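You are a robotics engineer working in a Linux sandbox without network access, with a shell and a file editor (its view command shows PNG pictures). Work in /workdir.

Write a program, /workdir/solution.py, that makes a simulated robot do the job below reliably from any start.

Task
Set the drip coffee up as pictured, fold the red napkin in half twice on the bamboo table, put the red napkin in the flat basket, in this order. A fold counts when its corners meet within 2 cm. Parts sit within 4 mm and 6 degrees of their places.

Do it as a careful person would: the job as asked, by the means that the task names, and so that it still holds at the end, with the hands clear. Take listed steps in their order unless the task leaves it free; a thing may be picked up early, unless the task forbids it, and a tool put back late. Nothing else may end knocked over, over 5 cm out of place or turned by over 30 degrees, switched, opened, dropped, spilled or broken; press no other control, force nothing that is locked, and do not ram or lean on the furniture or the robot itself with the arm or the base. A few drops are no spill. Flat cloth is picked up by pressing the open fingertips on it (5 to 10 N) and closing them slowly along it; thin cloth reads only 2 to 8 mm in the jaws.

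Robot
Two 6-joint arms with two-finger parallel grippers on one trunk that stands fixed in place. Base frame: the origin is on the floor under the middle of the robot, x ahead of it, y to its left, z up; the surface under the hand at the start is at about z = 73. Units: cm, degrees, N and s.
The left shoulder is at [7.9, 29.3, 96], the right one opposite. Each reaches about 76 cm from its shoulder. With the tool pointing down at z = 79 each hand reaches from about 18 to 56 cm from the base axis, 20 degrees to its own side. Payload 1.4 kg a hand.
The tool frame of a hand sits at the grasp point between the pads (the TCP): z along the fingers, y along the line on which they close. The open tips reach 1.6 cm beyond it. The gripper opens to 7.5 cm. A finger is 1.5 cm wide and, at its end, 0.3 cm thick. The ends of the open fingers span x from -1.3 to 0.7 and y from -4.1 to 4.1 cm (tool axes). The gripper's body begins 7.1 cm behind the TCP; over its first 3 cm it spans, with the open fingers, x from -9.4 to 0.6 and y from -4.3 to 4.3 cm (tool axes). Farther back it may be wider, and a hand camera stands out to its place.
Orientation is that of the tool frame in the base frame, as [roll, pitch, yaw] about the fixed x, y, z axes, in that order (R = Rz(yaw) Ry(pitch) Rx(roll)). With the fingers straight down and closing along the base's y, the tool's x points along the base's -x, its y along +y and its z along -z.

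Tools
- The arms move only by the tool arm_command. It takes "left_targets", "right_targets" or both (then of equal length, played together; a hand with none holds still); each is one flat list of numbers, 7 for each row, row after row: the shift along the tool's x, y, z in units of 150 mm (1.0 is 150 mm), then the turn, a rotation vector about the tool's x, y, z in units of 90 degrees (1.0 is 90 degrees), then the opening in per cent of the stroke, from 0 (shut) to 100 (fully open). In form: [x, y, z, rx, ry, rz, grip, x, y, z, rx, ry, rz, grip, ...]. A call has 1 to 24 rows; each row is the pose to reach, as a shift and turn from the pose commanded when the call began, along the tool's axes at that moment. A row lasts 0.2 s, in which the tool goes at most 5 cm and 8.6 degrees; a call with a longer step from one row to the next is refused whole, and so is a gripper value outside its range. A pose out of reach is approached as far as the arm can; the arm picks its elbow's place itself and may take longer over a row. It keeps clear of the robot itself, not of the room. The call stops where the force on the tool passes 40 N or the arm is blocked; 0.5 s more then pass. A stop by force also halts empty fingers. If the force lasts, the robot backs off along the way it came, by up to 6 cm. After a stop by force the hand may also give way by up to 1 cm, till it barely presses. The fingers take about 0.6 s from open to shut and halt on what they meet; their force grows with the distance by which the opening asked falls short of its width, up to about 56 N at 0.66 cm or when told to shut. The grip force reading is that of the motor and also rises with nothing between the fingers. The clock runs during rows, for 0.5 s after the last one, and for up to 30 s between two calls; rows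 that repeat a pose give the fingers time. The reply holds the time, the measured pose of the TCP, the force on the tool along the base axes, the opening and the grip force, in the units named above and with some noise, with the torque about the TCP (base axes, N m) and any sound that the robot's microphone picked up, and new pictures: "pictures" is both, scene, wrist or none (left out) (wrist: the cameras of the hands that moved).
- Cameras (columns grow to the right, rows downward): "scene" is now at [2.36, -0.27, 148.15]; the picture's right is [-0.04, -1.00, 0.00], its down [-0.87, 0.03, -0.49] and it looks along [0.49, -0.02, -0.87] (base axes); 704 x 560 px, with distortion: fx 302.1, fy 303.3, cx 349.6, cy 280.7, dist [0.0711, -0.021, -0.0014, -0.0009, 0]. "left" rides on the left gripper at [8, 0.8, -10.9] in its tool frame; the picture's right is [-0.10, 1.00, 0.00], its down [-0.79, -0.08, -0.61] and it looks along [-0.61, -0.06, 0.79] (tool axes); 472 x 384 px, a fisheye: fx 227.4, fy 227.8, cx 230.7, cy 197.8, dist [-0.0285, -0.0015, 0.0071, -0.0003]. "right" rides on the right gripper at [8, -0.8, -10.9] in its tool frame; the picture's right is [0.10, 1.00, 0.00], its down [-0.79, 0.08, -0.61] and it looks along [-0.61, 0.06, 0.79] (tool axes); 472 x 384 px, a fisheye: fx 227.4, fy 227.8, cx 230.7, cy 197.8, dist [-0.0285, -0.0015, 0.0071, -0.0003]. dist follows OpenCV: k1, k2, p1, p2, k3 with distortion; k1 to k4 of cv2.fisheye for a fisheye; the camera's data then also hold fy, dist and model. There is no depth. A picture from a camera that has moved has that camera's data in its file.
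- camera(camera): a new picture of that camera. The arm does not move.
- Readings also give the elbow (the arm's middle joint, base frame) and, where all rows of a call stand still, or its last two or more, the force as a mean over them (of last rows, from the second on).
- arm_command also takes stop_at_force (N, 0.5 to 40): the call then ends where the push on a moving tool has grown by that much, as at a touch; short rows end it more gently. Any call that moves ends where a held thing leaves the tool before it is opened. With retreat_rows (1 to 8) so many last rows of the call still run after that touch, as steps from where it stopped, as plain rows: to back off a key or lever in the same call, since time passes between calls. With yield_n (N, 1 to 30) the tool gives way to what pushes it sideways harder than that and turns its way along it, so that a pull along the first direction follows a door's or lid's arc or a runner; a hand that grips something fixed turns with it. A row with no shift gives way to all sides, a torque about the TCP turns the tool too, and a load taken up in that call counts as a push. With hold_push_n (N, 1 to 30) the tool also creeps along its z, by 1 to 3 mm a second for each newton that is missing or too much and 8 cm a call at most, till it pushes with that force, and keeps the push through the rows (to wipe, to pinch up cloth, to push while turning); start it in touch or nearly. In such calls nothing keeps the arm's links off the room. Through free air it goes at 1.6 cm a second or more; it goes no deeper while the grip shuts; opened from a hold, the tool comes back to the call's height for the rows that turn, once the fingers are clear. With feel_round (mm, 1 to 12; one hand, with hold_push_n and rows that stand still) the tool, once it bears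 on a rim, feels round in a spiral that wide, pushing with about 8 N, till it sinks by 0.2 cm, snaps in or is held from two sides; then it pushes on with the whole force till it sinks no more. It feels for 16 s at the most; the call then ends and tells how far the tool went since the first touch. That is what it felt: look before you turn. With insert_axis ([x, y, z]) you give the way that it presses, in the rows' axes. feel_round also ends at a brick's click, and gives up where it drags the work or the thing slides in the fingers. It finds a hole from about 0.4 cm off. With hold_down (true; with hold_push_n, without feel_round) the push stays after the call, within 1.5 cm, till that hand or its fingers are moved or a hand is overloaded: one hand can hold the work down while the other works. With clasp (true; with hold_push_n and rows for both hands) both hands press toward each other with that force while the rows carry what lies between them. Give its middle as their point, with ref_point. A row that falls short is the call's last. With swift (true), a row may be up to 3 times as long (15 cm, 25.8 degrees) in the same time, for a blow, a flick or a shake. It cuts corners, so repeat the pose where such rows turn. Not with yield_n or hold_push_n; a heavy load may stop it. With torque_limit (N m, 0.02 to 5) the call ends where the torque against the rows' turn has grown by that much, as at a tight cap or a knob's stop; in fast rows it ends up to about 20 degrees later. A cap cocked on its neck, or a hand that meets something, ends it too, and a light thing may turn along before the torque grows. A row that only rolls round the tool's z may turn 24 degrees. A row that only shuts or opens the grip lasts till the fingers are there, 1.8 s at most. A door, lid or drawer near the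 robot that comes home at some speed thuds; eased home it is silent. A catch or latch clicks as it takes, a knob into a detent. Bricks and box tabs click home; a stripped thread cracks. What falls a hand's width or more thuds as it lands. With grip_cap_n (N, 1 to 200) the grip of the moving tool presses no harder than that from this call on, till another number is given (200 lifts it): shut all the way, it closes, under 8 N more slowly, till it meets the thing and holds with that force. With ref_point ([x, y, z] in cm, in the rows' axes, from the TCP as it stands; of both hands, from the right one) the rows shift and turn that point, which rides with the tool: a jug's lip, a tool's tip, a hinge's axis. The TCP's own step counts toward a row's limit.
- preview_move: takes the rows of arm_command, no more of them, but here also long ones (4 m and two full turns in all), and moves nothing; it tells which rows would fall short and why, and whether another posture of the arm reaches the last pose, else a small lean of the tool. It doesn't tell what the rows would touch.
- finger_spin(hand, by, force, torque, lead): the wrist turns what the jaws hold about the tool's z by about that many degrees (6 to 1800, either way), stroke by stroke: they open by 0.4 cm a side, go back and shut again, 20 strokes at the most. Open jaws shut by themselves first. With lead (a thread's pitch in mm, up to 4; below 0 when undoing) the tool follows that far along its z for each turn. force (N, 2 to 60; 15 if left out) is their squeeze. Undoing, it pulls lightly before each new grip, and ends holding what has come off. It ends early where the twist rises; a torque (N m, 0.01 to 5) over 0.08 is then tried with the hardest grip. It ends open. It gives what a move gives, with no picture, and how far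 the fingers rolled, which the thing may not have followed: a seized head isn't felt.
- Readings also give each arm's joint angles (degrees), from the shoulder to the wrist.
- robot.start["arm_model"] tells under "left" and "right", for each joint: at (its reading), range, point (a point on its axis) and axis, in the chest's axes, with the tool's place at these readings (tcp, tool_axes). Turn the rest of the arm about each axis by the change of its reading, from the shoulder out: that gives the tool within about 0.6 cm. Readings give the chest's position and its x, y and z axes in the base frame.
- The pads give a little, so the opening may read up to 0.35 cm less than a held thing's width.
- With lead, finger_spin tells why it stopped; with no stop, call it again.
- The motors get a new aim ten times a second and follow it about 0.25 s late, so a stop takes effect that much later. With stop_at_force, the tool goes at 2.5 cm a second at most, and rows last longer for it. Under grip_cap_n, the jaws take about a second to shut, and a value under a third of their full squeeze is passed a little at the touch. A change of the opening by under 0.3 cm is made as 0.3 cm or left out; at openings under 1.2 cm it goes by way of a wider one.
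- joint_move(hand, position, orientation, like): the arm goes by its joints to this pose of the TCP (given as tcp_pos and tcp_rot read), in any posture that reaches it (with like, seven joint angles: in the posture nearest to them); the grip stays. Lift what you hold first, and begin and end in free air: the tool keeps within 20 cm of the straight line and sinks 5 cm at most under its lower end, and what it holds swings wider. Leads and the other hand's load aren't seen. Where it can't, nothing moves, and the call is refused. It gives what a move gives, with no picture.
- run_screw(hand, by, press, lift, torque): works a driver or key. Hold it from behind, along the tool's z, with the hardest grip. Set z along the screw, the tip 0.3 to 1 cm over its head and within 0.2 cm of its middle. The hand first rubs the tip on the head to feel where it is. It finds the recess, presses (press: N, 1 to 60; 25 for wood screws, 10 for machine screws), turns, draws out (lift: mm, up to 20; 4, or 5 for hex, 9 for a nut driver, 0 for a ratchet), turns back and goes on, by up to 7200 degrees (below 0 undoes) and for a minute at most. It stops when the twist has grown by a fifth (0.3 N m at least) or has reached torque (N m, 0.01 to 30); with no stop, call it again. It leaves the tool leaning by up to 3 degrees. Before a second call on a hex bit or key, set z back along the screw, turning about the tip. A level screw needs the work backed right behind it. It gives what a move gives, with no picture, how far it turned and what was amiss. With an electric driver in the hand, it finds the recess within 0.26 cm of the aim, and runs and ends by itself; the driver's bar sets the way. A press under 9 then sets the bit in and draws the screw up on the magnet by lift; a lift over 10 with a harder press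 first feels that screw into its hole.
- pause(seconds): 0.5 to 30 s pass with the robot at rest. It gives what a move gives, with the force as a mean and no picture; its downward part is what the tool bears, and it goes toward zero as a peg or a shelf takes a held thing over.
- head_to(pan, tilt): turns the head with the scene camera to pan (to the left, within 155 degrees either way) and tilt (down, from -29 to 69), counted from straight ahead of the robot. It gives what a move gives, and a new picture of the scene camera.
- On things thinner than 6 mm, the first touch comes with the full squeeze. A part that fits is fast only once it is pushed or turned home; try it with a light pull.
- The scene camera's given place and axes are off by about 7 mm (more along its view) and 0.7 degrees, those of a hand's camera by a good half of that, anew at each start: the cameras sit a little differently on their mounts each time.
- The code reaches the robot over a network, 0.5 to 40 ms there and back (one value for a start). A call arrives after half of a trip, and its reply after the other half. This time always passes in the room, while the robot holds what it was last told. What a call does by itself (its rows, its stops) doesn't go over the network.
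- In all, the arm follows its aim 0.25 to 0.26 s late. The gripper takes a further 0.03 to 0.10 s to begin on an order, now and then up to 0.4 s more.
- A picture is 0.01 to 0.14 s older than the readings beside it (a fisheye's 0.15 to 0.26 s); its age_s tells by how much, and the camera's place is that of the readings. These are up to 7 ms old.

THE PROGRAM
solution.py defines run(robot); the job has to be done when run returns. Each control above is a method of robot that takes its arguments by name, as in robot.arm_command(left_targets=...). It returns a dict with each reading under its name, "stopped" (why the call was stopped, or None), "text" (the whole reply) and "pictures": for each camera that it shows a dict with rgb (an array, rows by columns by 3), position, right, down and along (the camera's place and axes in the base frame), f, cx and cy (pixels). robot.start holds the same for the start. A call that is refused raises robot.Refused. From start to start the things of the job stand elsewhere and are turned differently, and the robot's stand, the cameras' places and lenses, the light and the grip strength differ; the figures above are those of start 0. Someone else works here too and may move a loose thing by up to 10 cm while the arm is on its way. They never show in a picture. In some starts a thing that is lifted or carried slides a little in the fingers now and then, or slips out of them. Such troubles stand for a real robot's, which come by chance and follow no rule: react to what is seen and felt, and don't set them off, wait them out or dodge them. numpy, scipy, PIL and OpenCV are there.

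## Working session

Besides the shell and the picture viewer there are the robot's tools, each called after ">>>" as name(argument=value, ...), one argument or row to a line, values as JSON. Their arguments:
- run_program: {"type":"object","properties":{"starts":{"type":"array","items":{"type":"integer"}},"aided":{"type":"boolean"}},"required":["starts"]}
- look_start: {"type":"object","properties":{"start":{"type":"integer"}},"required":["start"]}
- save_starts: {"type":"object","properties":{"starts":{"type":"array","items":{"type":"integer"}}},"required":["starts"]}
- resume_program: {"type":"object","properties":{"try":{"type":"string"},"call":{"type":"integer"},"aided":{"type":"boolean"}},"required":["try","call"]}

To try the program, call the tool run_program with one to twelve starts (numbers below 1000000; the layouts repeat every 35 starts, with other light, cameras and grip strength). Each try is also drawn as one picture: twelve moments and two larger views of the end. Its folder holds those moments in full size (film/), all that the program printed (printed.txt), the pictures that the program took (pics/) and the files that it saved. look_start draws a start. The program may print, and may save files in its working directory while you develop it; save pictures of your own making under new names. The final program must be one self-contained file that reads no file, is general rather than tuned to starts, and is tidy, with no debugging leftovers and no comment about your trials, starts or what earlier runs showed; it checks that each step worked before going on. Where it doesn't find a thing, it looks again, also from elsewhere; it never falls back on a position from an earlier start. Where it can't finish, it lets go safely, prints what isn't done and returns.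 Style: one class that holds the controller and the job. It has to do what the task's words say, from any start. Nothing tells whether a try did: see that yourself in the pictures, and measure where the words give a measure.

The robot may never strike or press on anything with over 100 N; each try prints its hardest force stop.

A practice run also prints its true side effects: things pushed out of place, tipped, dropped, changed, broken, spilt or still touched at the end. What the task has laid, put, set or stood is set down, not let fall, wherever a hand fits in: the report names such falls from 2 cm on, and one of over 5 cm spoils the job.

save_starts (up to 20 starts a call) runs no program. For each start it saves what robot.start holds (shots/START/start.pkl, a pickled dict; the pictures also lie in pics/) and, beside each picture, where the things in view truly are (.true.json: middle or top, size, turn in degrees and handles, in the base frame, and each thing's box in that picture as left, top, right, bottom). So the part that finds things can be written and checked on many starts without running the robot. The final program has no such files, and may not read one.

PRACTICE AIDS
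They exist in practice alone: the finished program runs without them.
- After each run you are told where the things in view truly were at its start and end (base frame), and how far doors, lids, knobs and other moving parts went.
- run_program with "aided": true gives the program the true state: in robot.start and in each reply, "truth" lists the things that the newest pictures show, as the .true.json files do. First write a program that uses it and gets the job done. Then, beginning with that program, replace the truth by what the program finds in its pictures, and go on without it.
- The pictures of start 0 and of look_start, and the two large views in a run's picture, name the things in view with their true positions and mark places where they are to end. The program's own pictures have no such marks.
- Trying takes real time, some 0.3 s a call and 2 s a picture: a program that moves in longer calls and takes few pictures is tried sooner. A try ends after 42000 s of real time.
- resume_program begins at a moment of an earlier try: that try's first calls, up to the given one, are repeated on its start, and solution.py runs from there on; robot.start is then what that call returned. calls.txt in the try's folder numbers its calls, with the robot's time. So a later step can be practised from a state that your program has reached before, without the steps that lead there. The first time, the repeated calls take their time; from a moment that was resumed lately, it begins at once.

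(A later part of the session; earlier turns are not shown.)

```bash
cd /workdir; wc -l src/*.py; cat src/70_napkin.py
```

```text
  141 src/10_geom.py
   77 src/20_shapes.py
  230 src/30_vision.py
   88 src/35_search.py
  206 src/40_plan.py
  333 src/50_class.py
  116 src/60_coffee.py
  136 src/70_napkin.py
   35 src/80_run.py
 1362 total

    # ------------------------------------------------------------ the napkin

    def find_napkin(self):
        """Finds the napkin's corners and the table's edge in the last picture of the scene."""
        picture, eye = self.pictures['scene'], self.eye('scene')
        spots = cloth_spots(picture, eye)
        if len(spots) * PITCH ** 2 < 100:
            raise RuntimeError('not found: napkin')
        self.corners, frame = cloth_corners(spots)
        self.edge = table_edge(picture, eye, frame[1, 3])
        return spots

    def find_open_napkin(self):
        spots = self.find_napkin()
        for quarter in range(4):
            yaw = heading(self.corners[2:].sum(0) - self.corners[:2].sum(0)) + 90 * quarter
            self.put('napkin', shift(*spots[:, :2].mean(0), TABLE) @ turn(2, yaw), [0.5, 0.5, 0.02, 0.1, 0.1, 2])
            if self.see('scene', 'napkin'):
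                self.corners = np.roll(carry(self.pose('napkin'), CORNERS), quarter, 0)
                return
        del self.anchor['napkin']

    def spot_corners(self, hands, within=3.0):
        """Corrects the napkin's corners by the last pictures of the hands, where they show them."""
        if 'napkin' in self.anchor:
            corners = carry(self.pose('napkin'), CORNERS)
            self.corners = np.roll(corners, -np.argmin(corners[:, 0] - corners[:, 1]), 0)
            return
        for i in range(4):
            corner = self.corners[i % 4]
            diagonal = sum((corner - other) / norm(corner - other) for other in self.corners[[i % 4 - 1, i % 4 - 3]])
            hand = min(hands, key=lambda hand: norm(self.eye(hand)[:3, 3] - corner))
            picture, eye = self.pictures[hand], self.eye(hand)
            spots = cloth_spots(picture, eye)
            spots = spots[norm(spots - corner, axis=1) < within + 1]
            if len(spots):
                best = spots[np.argmax(spots @ diagonal)]
                around = best + [0.7 * turn(2, angle)[:3, 0] for angle in range(0, 360, 45)]
                if norm(best - corner) < within and sample(picture['clear'], project(picture, carry(invert(eye), around))).min() > 0.9:
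                    self.corners[i % 4] = best + 0.15 * diagonal

    def reach(self, hand, frame, x, z, both, roll=0.0):
        """The hand's pose with its fingertips at x and z in a frame on the table; a roll lifts the one ahead."""
        spot, yaw = carry(frame, [x, 0, z]), facing(hand, frame, both)
        pose = tips_pose(spot, yaw, least_lean(hand, spot, yaw, 10 * both, lambda pose: self.reading_for(hand, pose))[0])
        pivot = frame @ shift(x, 0, z)
        return pivot @ turn(1, -roll) @ invert(pivot) @ pose

    def sweep(self, frames, *spots, roll=0.0, **options):
        """Moves the hands' fingertips through spots (x, z), each in its own frame."""
        ways = {hand: [self.reading_for(hand, self.reach(hand, frame, x, z, len(frames) > 1, roll)) for x, z in spots]
                for hand, frame in frames.items()}
        if not self.glide(ways, **options):
            raise RuntimeError('the arms did not get to where they were sent')

    def pinch(self, frames, gap, force, scoop=0.0, roll=0.0):
        """Gathers cloth between the fingers at the frames that a function gives, and lifts it a little.

        With scoop, the fingertip ahead holds the layers still while the other one sweeps them up.
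        """
        hands = list(frames())
        both = len(hands) > 1
        for hand in hands:
            self.travel(hand, self.reach(hand, frames()[hand], 0, 11, both, roll), gap=gap, look=True)
        for height in (4.5, 1.2):
            self.spot_corners(hands)
            self.sweep(frames(), (0, height), roll=roll, speed=2.0, look=True)
        self.spot_corners(hands, 1.0)
        self.anchor.pop('napkin', None)
        for hand, frame in frames().items():
            goal = self.reach(hand, frame, 0, 0.9, both, roll)
            for _ in range(2):
                if abs((invert(frame) @ (goal - self.tool(hand)))[0, 3]) > 0.12:
                    self.nudge(hand, goal)
        self.play({hand: [(self.aim[hand], gap)] * 6 for hand in hands}, hold_push_n=force, grip_cap_n=200)
        self.pinched = {hand: carry(invert(frame) @ self.tool(hand), TIPS) for hand, frame in frames().items()}
        for _ in range(4):
            gaps = {hand: self.reading[hand + '_finger_gap'] for hand in hands}
            shares = [*np.linspace(0, 1, int(max(gaps.values()) / V['step']) + 2)[1:], 1]
            if self.play({hand: [(shift(*frame[:3, 0] * share * gaps[hand] / 2 * scoop) @ self.aim[hand], gaps[hand] * (1 - share))
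                                 for share in shares] for hand, frame in frames().items()}, look=True, hold_push_n=force):
                break
        self.glide({hand: [shift(z=5) @ self.aim[hand]] for hand in hands}, gap=0, speed=1.2, look=True)
        for hand in hands:
            self.settle(hand)
        if min(self.reading[hand + '_finger_gap'] for hand in hands) < 0.09:
            raise RuntimeError('the fingers did not catch the napkin')

    def hoist(self, hands, height):
        frames = {hand: shift(*carry(self.tool(hand), TIPS)[:2], TABLE) @ turn(2, heading(self.tool(hand)[:2, 1])) for hand in hands}
        self.sweep(frames, (0, height), speed=1.5, look=True)

    def lay(self, frames, length, floor=0.0):
        """Lays hanging cloth down so that it trails flat behind the hands, which end at the frames, and lets go."""
        drag = V['drag']
        self.sweep(frames, (-length - drag, floor + length + 2), speed=2.0, look=True)
        self.sweep(frames, (-length - drag + 3, floor + length - 0.5), (-length / 2, floor + length / 2), speed=1.2, look=True)
        self.sweep(frames, (-1.5, floor + 1.6), (0, floor + V['low']), speed=1.2, look=True)
        self.glide({hand: [self.aim[hand]] for hand in frames}, gap=V['open'], rest=4, look=True)
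        if V['wipe']:
            self.glide({hand: [shift(*frame[:3, 0] * V['wipe']) @ shift(z=0.5) @ self.aim[hand]] for hand, frame in frames.items()}, speed=1.0, look=True)
        self.sweep(frames, (V['wipe'], floor + 8), speed=2.0, look=True)

    def first_fold(self):
        def frames():
            left, right = (self.corners[0] + self.corners[3]) / 2, (self.corners[1] + self.corners[2]) / 2
            return {hand: hem_frame(left, right, -SIDE[hand] * (15.1 - V['side'])) for hand in SIDE}

        self.survey()
        self.find_open_napkin()
        self.pinch(frames, V['gap1'], 7)
        self.hoist(SIDE, 15)
        y = self.corners[:, 1].mean()
        self.lay({hand: shift(max(self.edge + 19, 42), y - SIDE[hand] * (15.1 - V['side']), TABLE) for hand in SIDE}, 15.2 - V['gap1'] / 2)

    def second_fold(self):
        def frames():
            far, near = self.corners[2:].mean(0), self.corners[:2].mean(0)
            return {V['hand']: hem_frame(far, near, V['along'])}

        self.survey()
        self.find_napkin()
        self.pinch(frames, V['gap2'], V['force2'])
        self.hoist([V['hand']], 16)
        x, y = self.corners[:, :2].mean(0)
        self.lay({V['hand']: shift(x + V['along'], y - 5, TABLE) @ turn(2, -90)}, 15.2 - V['gap2'] / 2)

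    def stow(self):
        self.survey()
        self.find_napkin()
        self.pinch(lambda: {'right': hem_frame(*self.corners[1:3], 0) @ shift(V['gap3'] / 2 - 0.6)}, V['gap3'], V['force3'], V['scoop'], V['roll'])
        self.hoist(['right'], 15)
        x, y = self.corners[:, :2].mean(0)
        self.lay({'right': shift(x, y - 3, TABLE) @ turn(2, -90)}, 15.2 - V['gap3'])
        self.survey()
```

```bash
cd /workdir; cat tmp/x2.py; cat tmp/vars.py; cat tmp/nl.py; cat tmp/ov.py; ls runs | tail -20
```

```text
import os
K=os.getcwd().split('start')[-1]
V=dict(step=.5,low=1.0,open=4,wipe=4,drag=3,side=2.2,gap1=5,gap2=5,force2=7,along=0,hand='right',gap3=5,force3=8,scoop=1,roll=4,coffee=0)
V.update(VARS.get(int(K.split('_')[0]),{}))
def tc(s):
    C=np.array(s.truth['red napkin']['own_corners']);return C
_obs=Dbg.observe
def obs(s,c,p):
    r=_obs(s,c,p)
    if 'red napkin' in s.truth and hasattr(s,'corners'):
        C=tc(s);s.P('    NAP',s.nobs-1,c[0],'0>3',C[0]-C[3],'1>2',C[1]-C[2],'3>2',C[3]-C[2],'0>1',C[0]-C[1],'FR',C[2],'FL',C[3],s.truth['red napkin'].get('lies_open'))
    return r
Dbg.observe=obs
def wrap(name):
    f=getattr(Job,name)
    def g(s,*a,**k):
        r=f(s,*a,**k)
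        if name=='spot_corners': s.P('    corners',s.corners[:,:2].ravel())
        else: s.P('==',name,'done',getattr(s,'pinched',''))
        return r
    setattr(Dbg,name,g)
for n in ('spot_corners','pinch','lay'): wrap(n)
def exp(s):
    s.P(V)
    if s.reading['clock']<1:
        for hand in SIDE: s.see_fingers(hand, s.robot.start['pictures'][hand])
        s.attempt(s.survey);s.fixtures['card'] = shift(*s.pose('server')[:3, 3]) @ CARD
    if s.reading['clock']<100 and V['coffee']:
        for name in STACKING: s.attempt(s.place, name)
        for hand in SIDE: s.park(hand)
        s.P('COFFEE DONE at call',s.n);pickle.dump(s.state(),open('coffee.pkl','wb'))
    s.first_fold();s.second_fold();s.stow()
Dbg.run=exp
_init=Dbg.__init__
def init(s,robot):
    if robot.start['clock']<1: return _init(s,robot)
    import glob
    s.f = open('out.txt', 'w'); s.pk = open('log.pkl', 'wb');s.robot=robot;s.pictures={}
    d=sorted(glob.glob('/workdir/runs/*_start%s/coffee.pkl'%K.split('_')[0]))[-1];st=pickle.load(open(d,'rb'));s.__dict__.update(st);s.nobs=0;s.t0=time.time()
    k=len(BLOCKS)*6-len(s.x);s.x=np.pad(s.x,(0,k));s.spread=np.pad(s.spread,(0,k));s.note(robot.start);s.n=0
    for h in SIDE: s.aim[h]=s.read(h);s.gap[h]=s.reading[h+'_finger_gap'];s.adrift.add(h)
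Dbg.__init__=init
VARS={76:{},77:dict(force2=10,gap2=6.5,along=2),96:dict(along=-3,wipe=0),99:dict(force2=5,gap2=6,scoop=0),93:dict(along=-5.5,roll=7,gap3=4),78:dict(along=4,hand='left',gap1=6,side=3)}
import sys,re,glob
run=sys.argv[1];a=int(sys.argv[2]) if len(sys.argv)>2 else 0;b=int(sys.argv[3]) if len(sys.argv)>3 else 9999
def sq(s): return re.sub(r'(?<![\d])0\.(?=\d)','.',re.sub(r'\s+',' ',s).replace('[ ','[').replace(' ]',']'))
def r1(s): return re.sub(r'-?\d+\.\d+',lambda m:'%.1f'%float(m[0]),s)
n=0;pend=''
for l in open(glob.glob('/workdir/runs/'+run+'/out.txt')[0]).read().split('\n'):
    m=re.match(r'#(\d+) t(\d+) w\d+ (\S*) (\w) (\d+) (\[.*?\]) lag (\[.*?\]) F (\[.*?\]) gap (\S+) (\S+) ?(.*)',l)
    if m:
        n=int(m[1])
        if a<=n<=b and 'park' not in m[3]: print(m[1],m[3].split('>')[-1],m[4],sq(r1(m[6])),'g'+m[9],m[11][:70],pend)
        pend=''
    elif 'NAP' in l: 
        if not pend or 's 0>3' in l: pend=sq(r1(l)).replace('NAP ','o')
        if 's 0>3' in l and a<=n<=b: print(pend);pend=''
    elif 'corners' in l:
        if 'c' in sys.argv and a<=n<=b: print(sq(r1(l)))
    elif l.strip() and not l.startswith('  obs') and a<=n<=b: print(sq(r1(l)).replace('array','')[:200])
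# ov.py run cols scale obs... : raw crops (wrist turned upright; scene cropped round the napkin)
from rp import *
L=load(sys.argv[1]);sc=float(sys.argv[3]);ims=[]
for a in sys.argv[4:]:
    e=L[int(a)];p=pic(e);im=p['rgb'][...,::-1]
    if e['cam']=='scene':
        u=project(p,carry(invert(camera_pose(p)),e['state']['truth']['red napkin']['centre']))
        im=cv2.resize(cv2.getRectSubPix(np.ascontiguousarray(im),(140,90),tuple(u)),(280,180),interpolation=cv2.INTER_CUBIC)
    else: im=im[70:250,90:370][::-1,::-1]
    im=cv2.resize(im,None,fx=sc,fy=sc,interpolation=cv2.INTER_CUBIC);cv2.putText(im,a+e['cam'][0],(3,14),0,.5,(0,255,255),1);ims.append(im)
cv2.imwrite('/workdir/tmp/a.png',mont(ims,int(sys.argv[2])))
015_start56
016_start35
016_start36
016_start38
016_start43
016_start45
016_start46
016_start48
016_start52
016_start53
016_start54
016_start55
016_start57
017_start41
018_start76
018_start77
018_start78
018_start93
018_start96
018_start99
```

```bash
cd /workdir; cat src/50_class.py
```

```text
# ---------------------------------------------------------------- the controller and the job

# The filter's blocks of six numbers, each with its mean and standard deviation at the start. A joint's
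# error is an offset, a sag under its load, a lag behind its last motion, and a play that any move renews.
ARM_ERRORS = {'offset': ([0] * 6, [1.5, 1.5, 1.5, 2, 2, 3]),
              'sag': ([0, 0.03, 0.1, 0.8, 0.8, 0], [0, 0.12, 0.25, 0.7, 0.7, 0.2]),
              'lag': ([0.12, 0.03, 0.03, 0, 0.05, 0.05], [0.06, 0.05, 0.06, 0.06, 0.07, 0.05]),
              'play': ([0] * 6, [0.07, 0.08, 0.1, 0.2, 0.25, 0.15]),
              'mount': ([0] * 6, [0.25, 0.25, 0.45, 0.4, 0.4, 0.4])}
BLOCKS = {'scene': ([0] * 6, [0.7, 0.7, 1.0, 0.7, 0.7, 0.7]), 'glance': ([0] * 6, [0.08] * 6),
          **{(hand, kind): prior for hand in SIDE for kind, prior in ARM_ERRORS.items()},
          **{name: ([0] * 6, [0] * 6) for name in (*RINGS, 'napkin')}}
SLOT = {key: slice(6 * i, 6 * i + 6) for i, key in enumerate(BLOCKS)}
# The share of a thing's edges that a picture has to show for it to count as seen.
SEEN = {'server': 0.6, 'phin': 0.5, 'lid': 0.55, 'tea': 0.5, 'press': 0.5, 'pot': 0.45, 'tumbler': 0.4,
        'basket': 0.45, 'napkin': 0.55}
# The score that a search's find has to reach.
FOUND = {'server': 0.5, 'phin': 0.35, 'lid': 0.45, 'tea': 0.18, 'press': 0.38, 'pot': 0.25, 'tumbler': 0.24, 'basket': 0.38}


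class Job:
    """A step that can't be done raises RuntimeError; the job then lets go, looks again and tries anew."""

    def __init__(self, robot):
        self.robot, self.reading = robot, robot.start
        self.x = np.concatenate([mean for mean, _ in BLOCKS.values()]).astype(float)
        self.spread = np.diag(np.concatenate([sigma for _, sigma in BLOCKS.values()]) ** 2)
        self.anchor, self.holder, self.fixtures, self.missed = {}, {}, {'table': shift(z=TABLE)}, set()
        self.aim = {hand: self.read(hand) for hand in SIDE}
        self.gap = {hand: self.reading[hand + '_finger_gap'] for hand in SIDE}
        self.q = {hand: joints(hand, self.read(hand)) for hand in SIDE}
        self.loads = {hand: joint_loads(hand, self.q[hand]) for hand in SIDE}
        self.sense = {hand: np.zeros(6) for hand in SIDE}
        self.mount = {hand: invert(self.read(hand)) @ camera_pose(robot.start['pictures'][hand]) for hand in SIDE}
        self.pictures, self.seen, self.placed, self.adrift = {}, set(), [], set()

    # ------------------------------------------------------------ the belief

    def read(self, hand):
        roll, pitch, yaw = self.reading[hand + '_tcp_rot']
        return shift(*self.reading[hand + '_tcp_pos']) @ turn(2, yaw) @ turn(1, pitch) @ turn(0, roll)

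    def joint_errors(self, hand, x, loads):
        offset, sag, lag, play = (x[SLOT[hand, kind]] for kind in ('offset', 'sag', 'lag', 'play'))
        return offset + sag * loads - lag * self.sense[hand] + play

    def tool(self, hand, x=None):
        """Where the hand truly is."""
        x = self.x if x is None else x
        return links(hand, self.q[hand] + self.joint_errors(hand, x, self.loads[hand]))[-1]

    def reading_for(self, hand, pose):
        """What the hand reads when it truly is at pose."""
        q = joints(hand, pose)
        return links(hand, q - self.joint_errors(hand, self.x, joint_loads(hand, q)))[-1]

    def eye(self, camera, x=None):
        x = self.x if x is None else x
        if camera == 'scene':
            return self.pictures['scene']['pose'] @ twist(x[SLOT['scene']] + x[SLOT['glance']])
        return self.tool(camera, x) @ self.mount[camera] @ twist(x[SLOT[camera, 'mount']])

    def pose(self, name, x=None):
        x = self.x if x is None else x
        local = self.anchor[name] @ twist(x[SLOT[name]])
        return self.tool(self.holder[name], x) @ local if self.holder.get(name) else local

    def poses(self):
        return {**self.fixtures, **{name: self.pose(name) for name in self.anchor}}

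    def columns(self, *owners):
        """The filter's entries that belong to these things, hands or cameras."""
        owners += ('glance',) * ('scene' in owners) + tuple(self.holder.get(owner) for owner in owners)
        return [i for key, slot in SLOT.items() if (key if isinstance(key, str) else key[0]) in owners
                for i in range(slot.start, slot.stop)]

    def learn(self, miss, *owners):
        """Updates the filter with the knowledge that miss(x) is a standard normal error."""
        prior = self.x
        for _ in range(3):
            value, slope = derive(miss, self.x, self.columns(*owners))
            gain = np.linalg.solve(slope @ self.spread @ slope.T + np.eye(len(value)), slope @ self.spread).T
            before, self.x = self.x, prior - gain @ (value - slope @ (self.x - prior))
            if abs(self.x - before).max() < 0.3:
                break
        rest = np.eye(len(prior)) - gain @ slope
        self.spread = rest @ self.spread @ rest.T + gain @ gain.T

    def forget(self, key, kept, sigma):
        """Keeps only a share of what is known of a block, and adds new doubt."""
        slot, kept = SLOT[key], np.broadcast_to(kept, 6)
        self.x[slot] *= kept
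        self.spread[slot] *= kept[:, None]
        self.spread[:, slot] *= kept
        self.spread[slot, slot] += np.diag(np.square(sigma))

    def put(self, name, pose, sigma):
        self.anchor[name], self.holder[name] = pose, None
        self.forget(name, 0, sigma)

    def loosen(self, name, slide, angle):
        """Allows for a thing's having moved: over its support, or between the pads."""
        if self.holder[name]:
            lever = invert(self.anchor[name]) @ shift(*PAD)
            slope = derive(lambda v: untwist(lever @ twist(v) @ invert(lever)), np.zeros(6), range(6))[1]
            slope *= [slide, 0.005, slide, angle / 10, angle, angle / 10]
            self.spread[SLOT[name], SLOT[name]] += slope @ slope.T
        elif self.pose(name)[2, 3] > TABLE + 0.6:
            self.forget(name, 1, [slide / 2, slide / 2, slide / 2, angle, angle, 0])
        else:
            self.forget(name, 1, [slide, slide, 0, 0, 0, angle])

    def hand_over(self, name, holder):
        """Lets a thing ride with a hand from now on, or with none."""
        def local(x):
            return (invert(self.tool(holder, x)) if holder else np.eye(4)) @ self.pose(name, x)

        anchor, change = local(self.x), np.eye(len(self.x))
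        change[SLOT[name]] = derive(lambda x: untwist(invert(anchor) @ local(x)), self.x, self.columns(name, holder))[1]
        self.spread = change @ self.spread @ change.T
        self.x[SLOT[name]] = 0
        self.anchor[name], self.holder[name] = anchor, holder

    def note(self, reply):
        self.reading = reply
        for hand in SIDE:
            q = joints(hand, self.read(hand))
            moved, self.q[hand] = q - self.q[hand], q
            if abs(moved).max() > 0.12:
                self.loads[hand] = joint_loads(hand, q)
                self.sense[hand] = np.clip(self.sense[hand] + moved / 0.2, -1, 1)
                kept = np.exp(-abs(moved) / 1.0 - 0.1)
                self.forget((hand, 'play'), kept, np.sqrt(1 - kept ** 2) * ARM_ERRORS['play'][1])
                self.forget((hand, 'offset'), 1, np.full(6, 0.015 * np.sqrt(abs(moved).max())))
                for name in (name for name, holder in self.holder.items() if holder == hand):
                    self.loosen(name, 0.02 + 0.003 * abs(moved).max(), 0.2 + 0.03 * abs(moved).max())

    # ------------------------------------------------------------ looking

    def develop(self, camera, picture):
        picture = self.pictures[camera] = dict(picture, planes=colour_planes(picture['rgb']))
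        if camera == 'scene':
            picture.update(pose=camera_pose(picture), clear=np.ones(picture['planes'].shape[:2], np.float32))
            self.forget('glance', 0, BLOCKS['glance'][1])
        else:
            tool = invert(self.eye(camera)) @ self.tool(camera)
            picture['clear'] = hand_mask(picture, tool, self.reading[camera + '_finger_gap'])
        picture['tint'] = table_tint(picture)
        return picture

    def register(self, picture, relative, edges_at, enough, *owners):
        """Fits edges whose pose in the camera's frame is relative(x), and learns from them if enough are found."""
        guess = relative(self.x)
        slope = derive(lambda x: untwist(invert(guess) @ relative(x)), self.x, self.columns(*owners))[1]
        pose, share, evidence = fit_edges(picture, guess, slope @ self.spread @ slope.T, edges_at)
        if share >= enough:
            self.learn(lambda x: evidence[0] @ untwist(invert(pose) @ relative(x)) - evidence[1], *owners)
        return share >= enough

    def see_fingers(self, hand, picture):
        """Learns from the fingers' outline how the camera sits on the hand."""
        picture = dict(picture, planes=colour_planes(picture['rgb']), clear=np.ones(picture['rgb'].shape[:2], 'f4'))
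        edges = finger_edges(self.reading[hand + '_finger_gap'])
        return self.register(picture, lambda x: invert(self.mount[hand] @ twist(x[SLOT[hand, 'mount']])),
                             lambda _: edges, 0.6, hand)

    def see(self, camera, name):
        """Looks for a thing in a camera's last picture: True if seen, False if it isn't there, None if unsure."""
        picture, eye, poses = self.pictures[camera], self.eye(camera), self.poses()

        def edges_at(pose):
            edges = unhidden_edges(name, {**poses, name: eye @ pose}, eye[:3, 3])
            if len(edges) == 0:
                return edges
            return edges[sample(picture['clear'], project(picture, carry(pose, edges[:, :3]))) > 0.9]

        def relative(x):
            return invert(self.eye(camera, x)) @ self.pose(name, x)

        guess = relative(self.x)
        shown, whole = len(edges_at(guess)), len(thing_edges(name, invert(guess)[:3, 3]))
        if shown < max(10, 0.3 * whole):
            return None
        if self.register(picture, relative, edges_at, SEEN[name], camera, name):
            return True
        if name in self.placed or shown < 0.6 * whole and not self.holder[name]:
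            return None
        spread = self.spread.copy()
        self.loosen(name, 0.8, 6)
        if self.register(picture, relative, edges_at, SEEN[name] + 0.1, camera, name):
            return True
        self.spread = spread
        return False

    def observe(self, camera, picture):
        """Updates the belief from a picture, and returns the things that it showed."""
        self.develop(camera, picture)
        results = {name: self.see(camera, name) for name in SEEN if name in self.anchor}
        self.seen = {name for name, result in results.items() if result}
        self.missed = self.missed - self.seen | {name for name, result in results.items() if result is False}
        return self.seen

    def survey(self):
        """Parks the hands and finds with the scene camera what is not where it was thought to be."""
        for pan, tilt, aside in ((-6, 58, 0), (-14, 62, 5), (4, 54, 8)):
            for hand in SIDE:
                self.park(hand, aside)
            self.note(self.robot.head_to(pan=pan, tilt=tilt))
            seen = self.observe('scene', self.reading['pictures']['scene'])
            lost = [name for name in FOUND if name not in seen and name not in self.placed and not self.holder.get(name)]
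            for name in list(lost):
                others = {other: self.pose(other) for other in self.anchor if other not in lost}
                for score, pose in find_on_table(self.pictures['scene'], self.eye('scene'), name):
                    middle = np.append(carry(pose, [0, 0, 0.6]), 1.0)
                    if score > FOUND[name] and all(distance(middle, *other) > 0 for other in others.items()):
                        self.put(name, pose, [1, 1, 0.02, 0.1, 0.1, 3])
                        self.see('scene', name)
                        self.missed.discard(name)
                        lost.remove(name)
                        break
            if not lost:
                return
        raise RuntimeError('not found: ' + ', '.join(lost))

    # ------------------------------------------------------------ moving

    def play(self, rows, look=False, **options):
        """Sends rows of (commanded pose, opening in cm) for one or both hands; tells whether all of them ran."""
        count = len(next(iter(rows.values())))
        for first in range(0, count, 24):
            targets = {}
            for hand, line in rows.items():
                back = invert(self.aim[hand])
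                targets[hand + '_targets'] = [
                    float(value) for pose, gap in line[first:first + 24]
                    for value in (*untwist(back @ pose) / np.repeat([15, 90], 3), np.clip(100 * gap / STROKE, 0, 100))]
            last = first + 24 >= count
            self.note(self.robot.arm_command(pictures='wrist' if look and last else 'none', **targets, **options))
            cut = self.reading['stopped'] or 'out of reach' in self.reading['text']
            for hand, line in rows.items():
                self.aim[hand], self.gap[hand] = line[first:first + 24][-1]
                if cut or 'hold_push_n' in options:
                    self.aim[hand] = self.read(hand)
                    self.adrift.add(hand)
            for name, holder in self.holder.items():
                if holder and self.gap[holder] == 0 and not self.holds(holder, name):
                    self.hand_over(name, None)
                    self.put(name, shift(*self.pose(name)[:2, 3], TABLE), [2, 2, 0.02, 0.1, 0.1, 3])
                    self.missed.add(name)
                    raise RuntimeError(f'the {name} slipped out of the fingers')
            if cut:
                return False
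        for hand in rows if look else []:
            self.observe(hand, self.reading['pictures'][hand])
        return True

    def settle(self, hand):
        """Makes the commanded pose known again after a call that left it unknown. For free air only."""
        if hand in self.adrift:
            self.aim[hand] = self.read(hand)
            with contextlib.suppress(self.robot.Refused):
                self.note(self.robot.joint_move(hand=hand, position=self.reading[hand + '_tcp_pos'],
                                                orientation=self.reading[hand + '_tcp_rot'],
                                                like=self.reading[hand + '_joint angles']))
                self.adrift.discard(hand)

    def glide(self, ways, gap=None, speed=3.0, look=False, rest=0, **options):
        """Moves hands together through commanded poses, easing into and out of each."""
        rows = {hand: [] for hand in ways}
        for leg in range(len(next(iter(ways.values())))):
            ends = {hand: ([self.aim[hand]] + way)[leg:leg + 2] for hand, way in ways.items()}
            if all(abs(a - b).max() < 1e-3 for a, b in ends.values()):
                continue
            cruise = max(steps_between(a, b, speed, 2.7 * speed) for a, b in ends.values())
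            pace = np.minimum(1, (np.minimum(np.arange(cruise + 2), np.arange(cruise + 2)[::-1]) + 1) / 3)
            pace = pace if cruise > 1 else np.ones(1)
            for hand, (a, b) in ends.items():
                rows[hand] += [blend(a, b, share) for share in np.cumsum(pace) / pace.sum()]
        for hand, line in rows.items():
            line += [ways[hand][-1]] * max(rest, 2 * look, len(line) == 0)
        return self.play({hand: [(pose, self.gap[hand] if gap is None else gap) for pose in line]
                          for hand, line in rows.items()}, look, **options)

    def go(self, hand, *poses, **options):
        """Moves a hand through true poses."""
        return self.glide({hand: [self.reading_for(hand, pose) for pose in poses]}, **options)

    def nudge(self, hand, pose, wiggle=0.0, **options):
        """Corrects a hand by what it lacks of a true pose nearby, so that friction is made up for.

        The command never lies more than a light push under the hand. A wiggle circles round it on the way.
        """
        wanted = self.reading_for(hand, pose)
        lead = untwist(invert(wanted) @ self.aim[hand] @ invert(self.tool(hand)) @ pose)
        lead *= np.repeat([min(1, 1.0 / (norm(lead[:3]) + 1e-9)), min(1, 1.0 / (norm(lead[3:]) + 1e-9))], 3)
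        aim = wanted @ twist(lead)
        aim[2, 3] = max(aim[2, 3], self.read(hand)[2, 3] - 1.1)
        if wiggle:
            phases = np.linspace(0, np.pi, 22)
            way = [shift(*wiggle * np.sin(a) ** 0.5 * turn(2, np.degrees(6 * a))[:2, 0]) @ aim for a in phases[:-1]]
            return self.play({hand: [(pose, self.gap[hand]) for pose in way + [aim] * 3]}, **options)
        return self.glide({hand: [aim]}, **{'speed': 0.7, **options})

    def load(self, hand):
        for name, holder in self.holder.items():
            if holder == hand:
                return name, invert(self.tool(hand)) @ self.pose(name)
        return None

    def travel(self, hand, goal, spared=(), **options):
        """Takes a hand to a true pose, over whatever stands between."""
        gap = max(self.reading[hand + '_finger_gap'], options.get('gap') or 0)
        way, _ = plan_route(hand, self.tool(hand), goal, gap, self.poses(), spared, self.load(hand))
        if hand in self.adrift or options.get('gap', STROKE) < gap - 0.1:
            self.go(hand, way.pop(0))
            self.settle(hand)
        if not self.go(hand, *way, **options):
            raise RuntimeError('the arm did not get to where it was sent')

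    def park(self, hand, aside=0):
        """Takes a hand out of the scene camera's way; what it holds stays upright."""
        goal = tool_pose([22 - aside / 2, -(41 + aside) * SIDE[hand], 100], -20 * SIDE[hand])
        if self.load(hand):
            lean = np.degrees(np.arccos(-self.tool(hand)[2, 2]))
            goal = tool_pose([28, -(50 + aside) * SIDE[hand], 93], -40 * SIDE[hand], lean)
        if norm((self.tool(hand) - goal)[:3, 3]) > 3.5:
            self.travel(hand, goal)

    def fingers(self, hand, gap, rows=3, **options):
        line = [(self.aim[hand], value) for value in np.linspace(self.reading[hand + '_finger_gap'], gap, rows + 1)[1:]]
        return self.play({hand: line + line[-1:] * 2}, **options)
```

```bash
cd /workdir; python3 tmp/nl.py 018_start76 0 30; echo; python3 tmp/nl.py 018_start96 8 30
```

```text
{'step': .5, 'low': 1.0, 'open': 4, 'wipe': 4, 'drag': 3, 'side': 2.2, 'gap1': 5, 'gap2': 5, 'force2': 7, 'along': 0, 'hand': 'right', 'gap3': 5, 'force3': 8, 'scoop': 1, 'roll': 4, 'coffee': 0}
5 travel l [21.9 41.0 99.9] g7.5  
7 travel l [46.1 22.4 86.5] g5.0   o2 l 0>3 [-30.3 .1 0.] 1>2 [-30.4 .1 0.] 3>2 [-.6 30.3 0.] 0>1 [-.5 30.3 0.] FR [60.2 -7.3 73.1] FL [59.6 23. 73.1] 1.0
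8 travel r [22.1 -41.0 100.0] g7.5  
10 travel r [46.0 -3.3 86.3] g5.0   o3 r 0>3 [-30.3 .1 0.] 1>2 [-30.4 .1 0.] 3>2 [-.6 30.3 0.] 0>1 [-.5 30.3 0.] FR [60.2 -7.3 73.1] FL [59.6 23. 73.1] 1.0
11 sweep l [45.0 21.8 79.3] g5.0   o4 l 0>3 [-30.3 .1 0.] 1>2 [-30.4 .1 0.] 3>2 [-.6 30.3 0.] 0>1 [-.5 30.3 0.] FR [60.2 -7.3 73.1] FL [59.6 23. 73.1] 1.0
11 sweep r [45.3 -4.2 79.5] g5.0  
12 sweep l [45.1 21.5 76.1] g5.0   o6 l 0>3 [-30.3 .1 0.] 1>2 [-30.4 .1 0.] 3>2 [-.6 30.3 0.] 0>1 [-.5 30.3 0.] FR [60.2 -7.3 73.1] FL [59.6 23. 73.1] 1.0
12 sweep r [45.5 -4.3 76.2] g5.0  
13 pinch l [45.1 21.2 74.8] g5.0  
13 pinch r [45.5 -4.2 74.7] g5.0  
14 pinch l [45.2 21.1 74.7] g0.0   o8 l 0>3 [-29.3 2.4 0.] 1>2 [-25.2 2. 0.] 3>2 [3.8 30. 0.] 0>1 [-.3 30.4 0.] FR [57.7 -9. 73.1] FL [61.5 21. 73.1] .9
14 pinch r [45.8 -3.8 74.7] g0.18  
15 pinch l [44.8 21.2 77.7] g0.0   o10 l 0>3 [-30.2 3.6 0.] 1>2 [-24.8 3. 0.] 3>2 [5.7 29.8 0.] 0>1 [.3 30.4 0.] FR [56.5 -10.3 73.1] FL [62.2 19.5 73.1] .9
15 pinch r [45.3 -4.2 77.0] g0.18  
Traceback (most recent call last):
 File "solution.py", line 1414, in run
 try: j.run()
 ~~~~~^^
 File "solution.py", line 1451, in exp
 s.first_fold();s.second_fold();s.stow()
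 ~~~~~~~~~~~~^^
 File "solution.py", line 1303, in first_fold
 self.pinch(frames, V['gap1'], 7)
 ~~~~~~~~~~^^^^^^^^^^^^^^^^^^^^^^
 File "solution.py", line 1436, in g
 r=f(s,*a,**k)
 File "solution.py", line 1279, in pinch
 raise RuntimeError('the fingers did not catch the napkin')
RuntimeError: the fingers did not catch the napkin
>> imeError('the fingers did not catch the napkin')
RuntimeError: the fingers did not catch the napkin
END 17 3.8

8 travel r [22.1 -41.0 100.0] g7.5  
10 travel r [39.9 .7 85.1] g5.01   o3 r 0>3 [-30.4 1.1 0.] 1>2 [-30.3 1.2 0.] 3>2 [.6 30.3 0.] 0>1 [.5 30.2 0.] FR [55.5 -4.1 73.1] FL [56.1 26.2 73.1] 1.0
11 sweep l [40.8 25.1 79.3] g5.01   o4 l 0>3 [-30.4 1.1 0.] 1>2 [-30.3 1.2 0.] 3>2 [.6 30.3 0.] 0>1 [.5 30.2 0.] FR [55.5 -4.1 73.1] FL [56.1 26.2 73.1] 1.0
11 sweep r [40.0 -.9 79.6] g5.01  
12 sweep l [40.8 24.9 76.1] g5.01   o6 l 0>3 [-30.4 1.1 0.] 1>2 [-30.3 1.2 0.] 3>2 [.6 30.3 0.] 0>1 [.5 30.2 0.] FR [55.5 -4.1 73.1] FL [56.1 26.2 73.1] 1.0
12 sweep r [40.0 -.7 76.4] g5.01  
13 nudge l [40.5 24.9 75.4] g5.01  
14 pinch l [40.8 24.7 74.6] g4.98  
14 pinch r [40.0 -.5 74.4] g5.01  
15 pinch l [41.4 24.6 74.6] g0.18   o8 l 0>3 [-26. .3 0.] 1>2 [-28.5 .2 0.] 3>2 [-2. 30.2 0.] 0>1 [.5 30.3 0.] FR [56.7 -3. 73.1] FL [54.7 27.2 73.1] .9
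15 pinch r [40.5 .1 74.0] g0.0  
16 pinch l [40.5 24.9 77.9] g0.18   o10 l 0>3 [-24.1 -.8 0.] 1>2 [-29. -1.2 0.] 3>2 [-4.7 29.9 0.] 0>1 [.2 30.3 0.] FR [57. -1.5 73.1] FL [52.3 28.4 73.1] .9
16 pinch r [40.3 -.7 76.8] g0.0  
Traceback (most recent call last):
 File "solution.py", line 1414, in run
 try: j.run()
 ~~~~~^^
 File "solution.py", line 1451, in exp
 s.first_fold();s.second_fold();s.stow()
 ~~~~~~~~~~~~^^
 File "solution.py", line 1303, in first_fold
 self.pinch(frames, V['gap1'], 7)
 ~~~~~~~~~~^^^^^^^^^^^^^^^^^^^^^^
 File "solution.py", line 1436, in g
 r=f(s,*a,**k)
 File "solution.py", line 1279, in pinch
 raise RuntimeError('the fingers did not catch the napkin')
RuntimeError: the fingers did not catch the napkin
>> imeError('the fingers did not catch the napkin')
RuntimeError: the fingers did not catch the napkin
END 18 4.3
```

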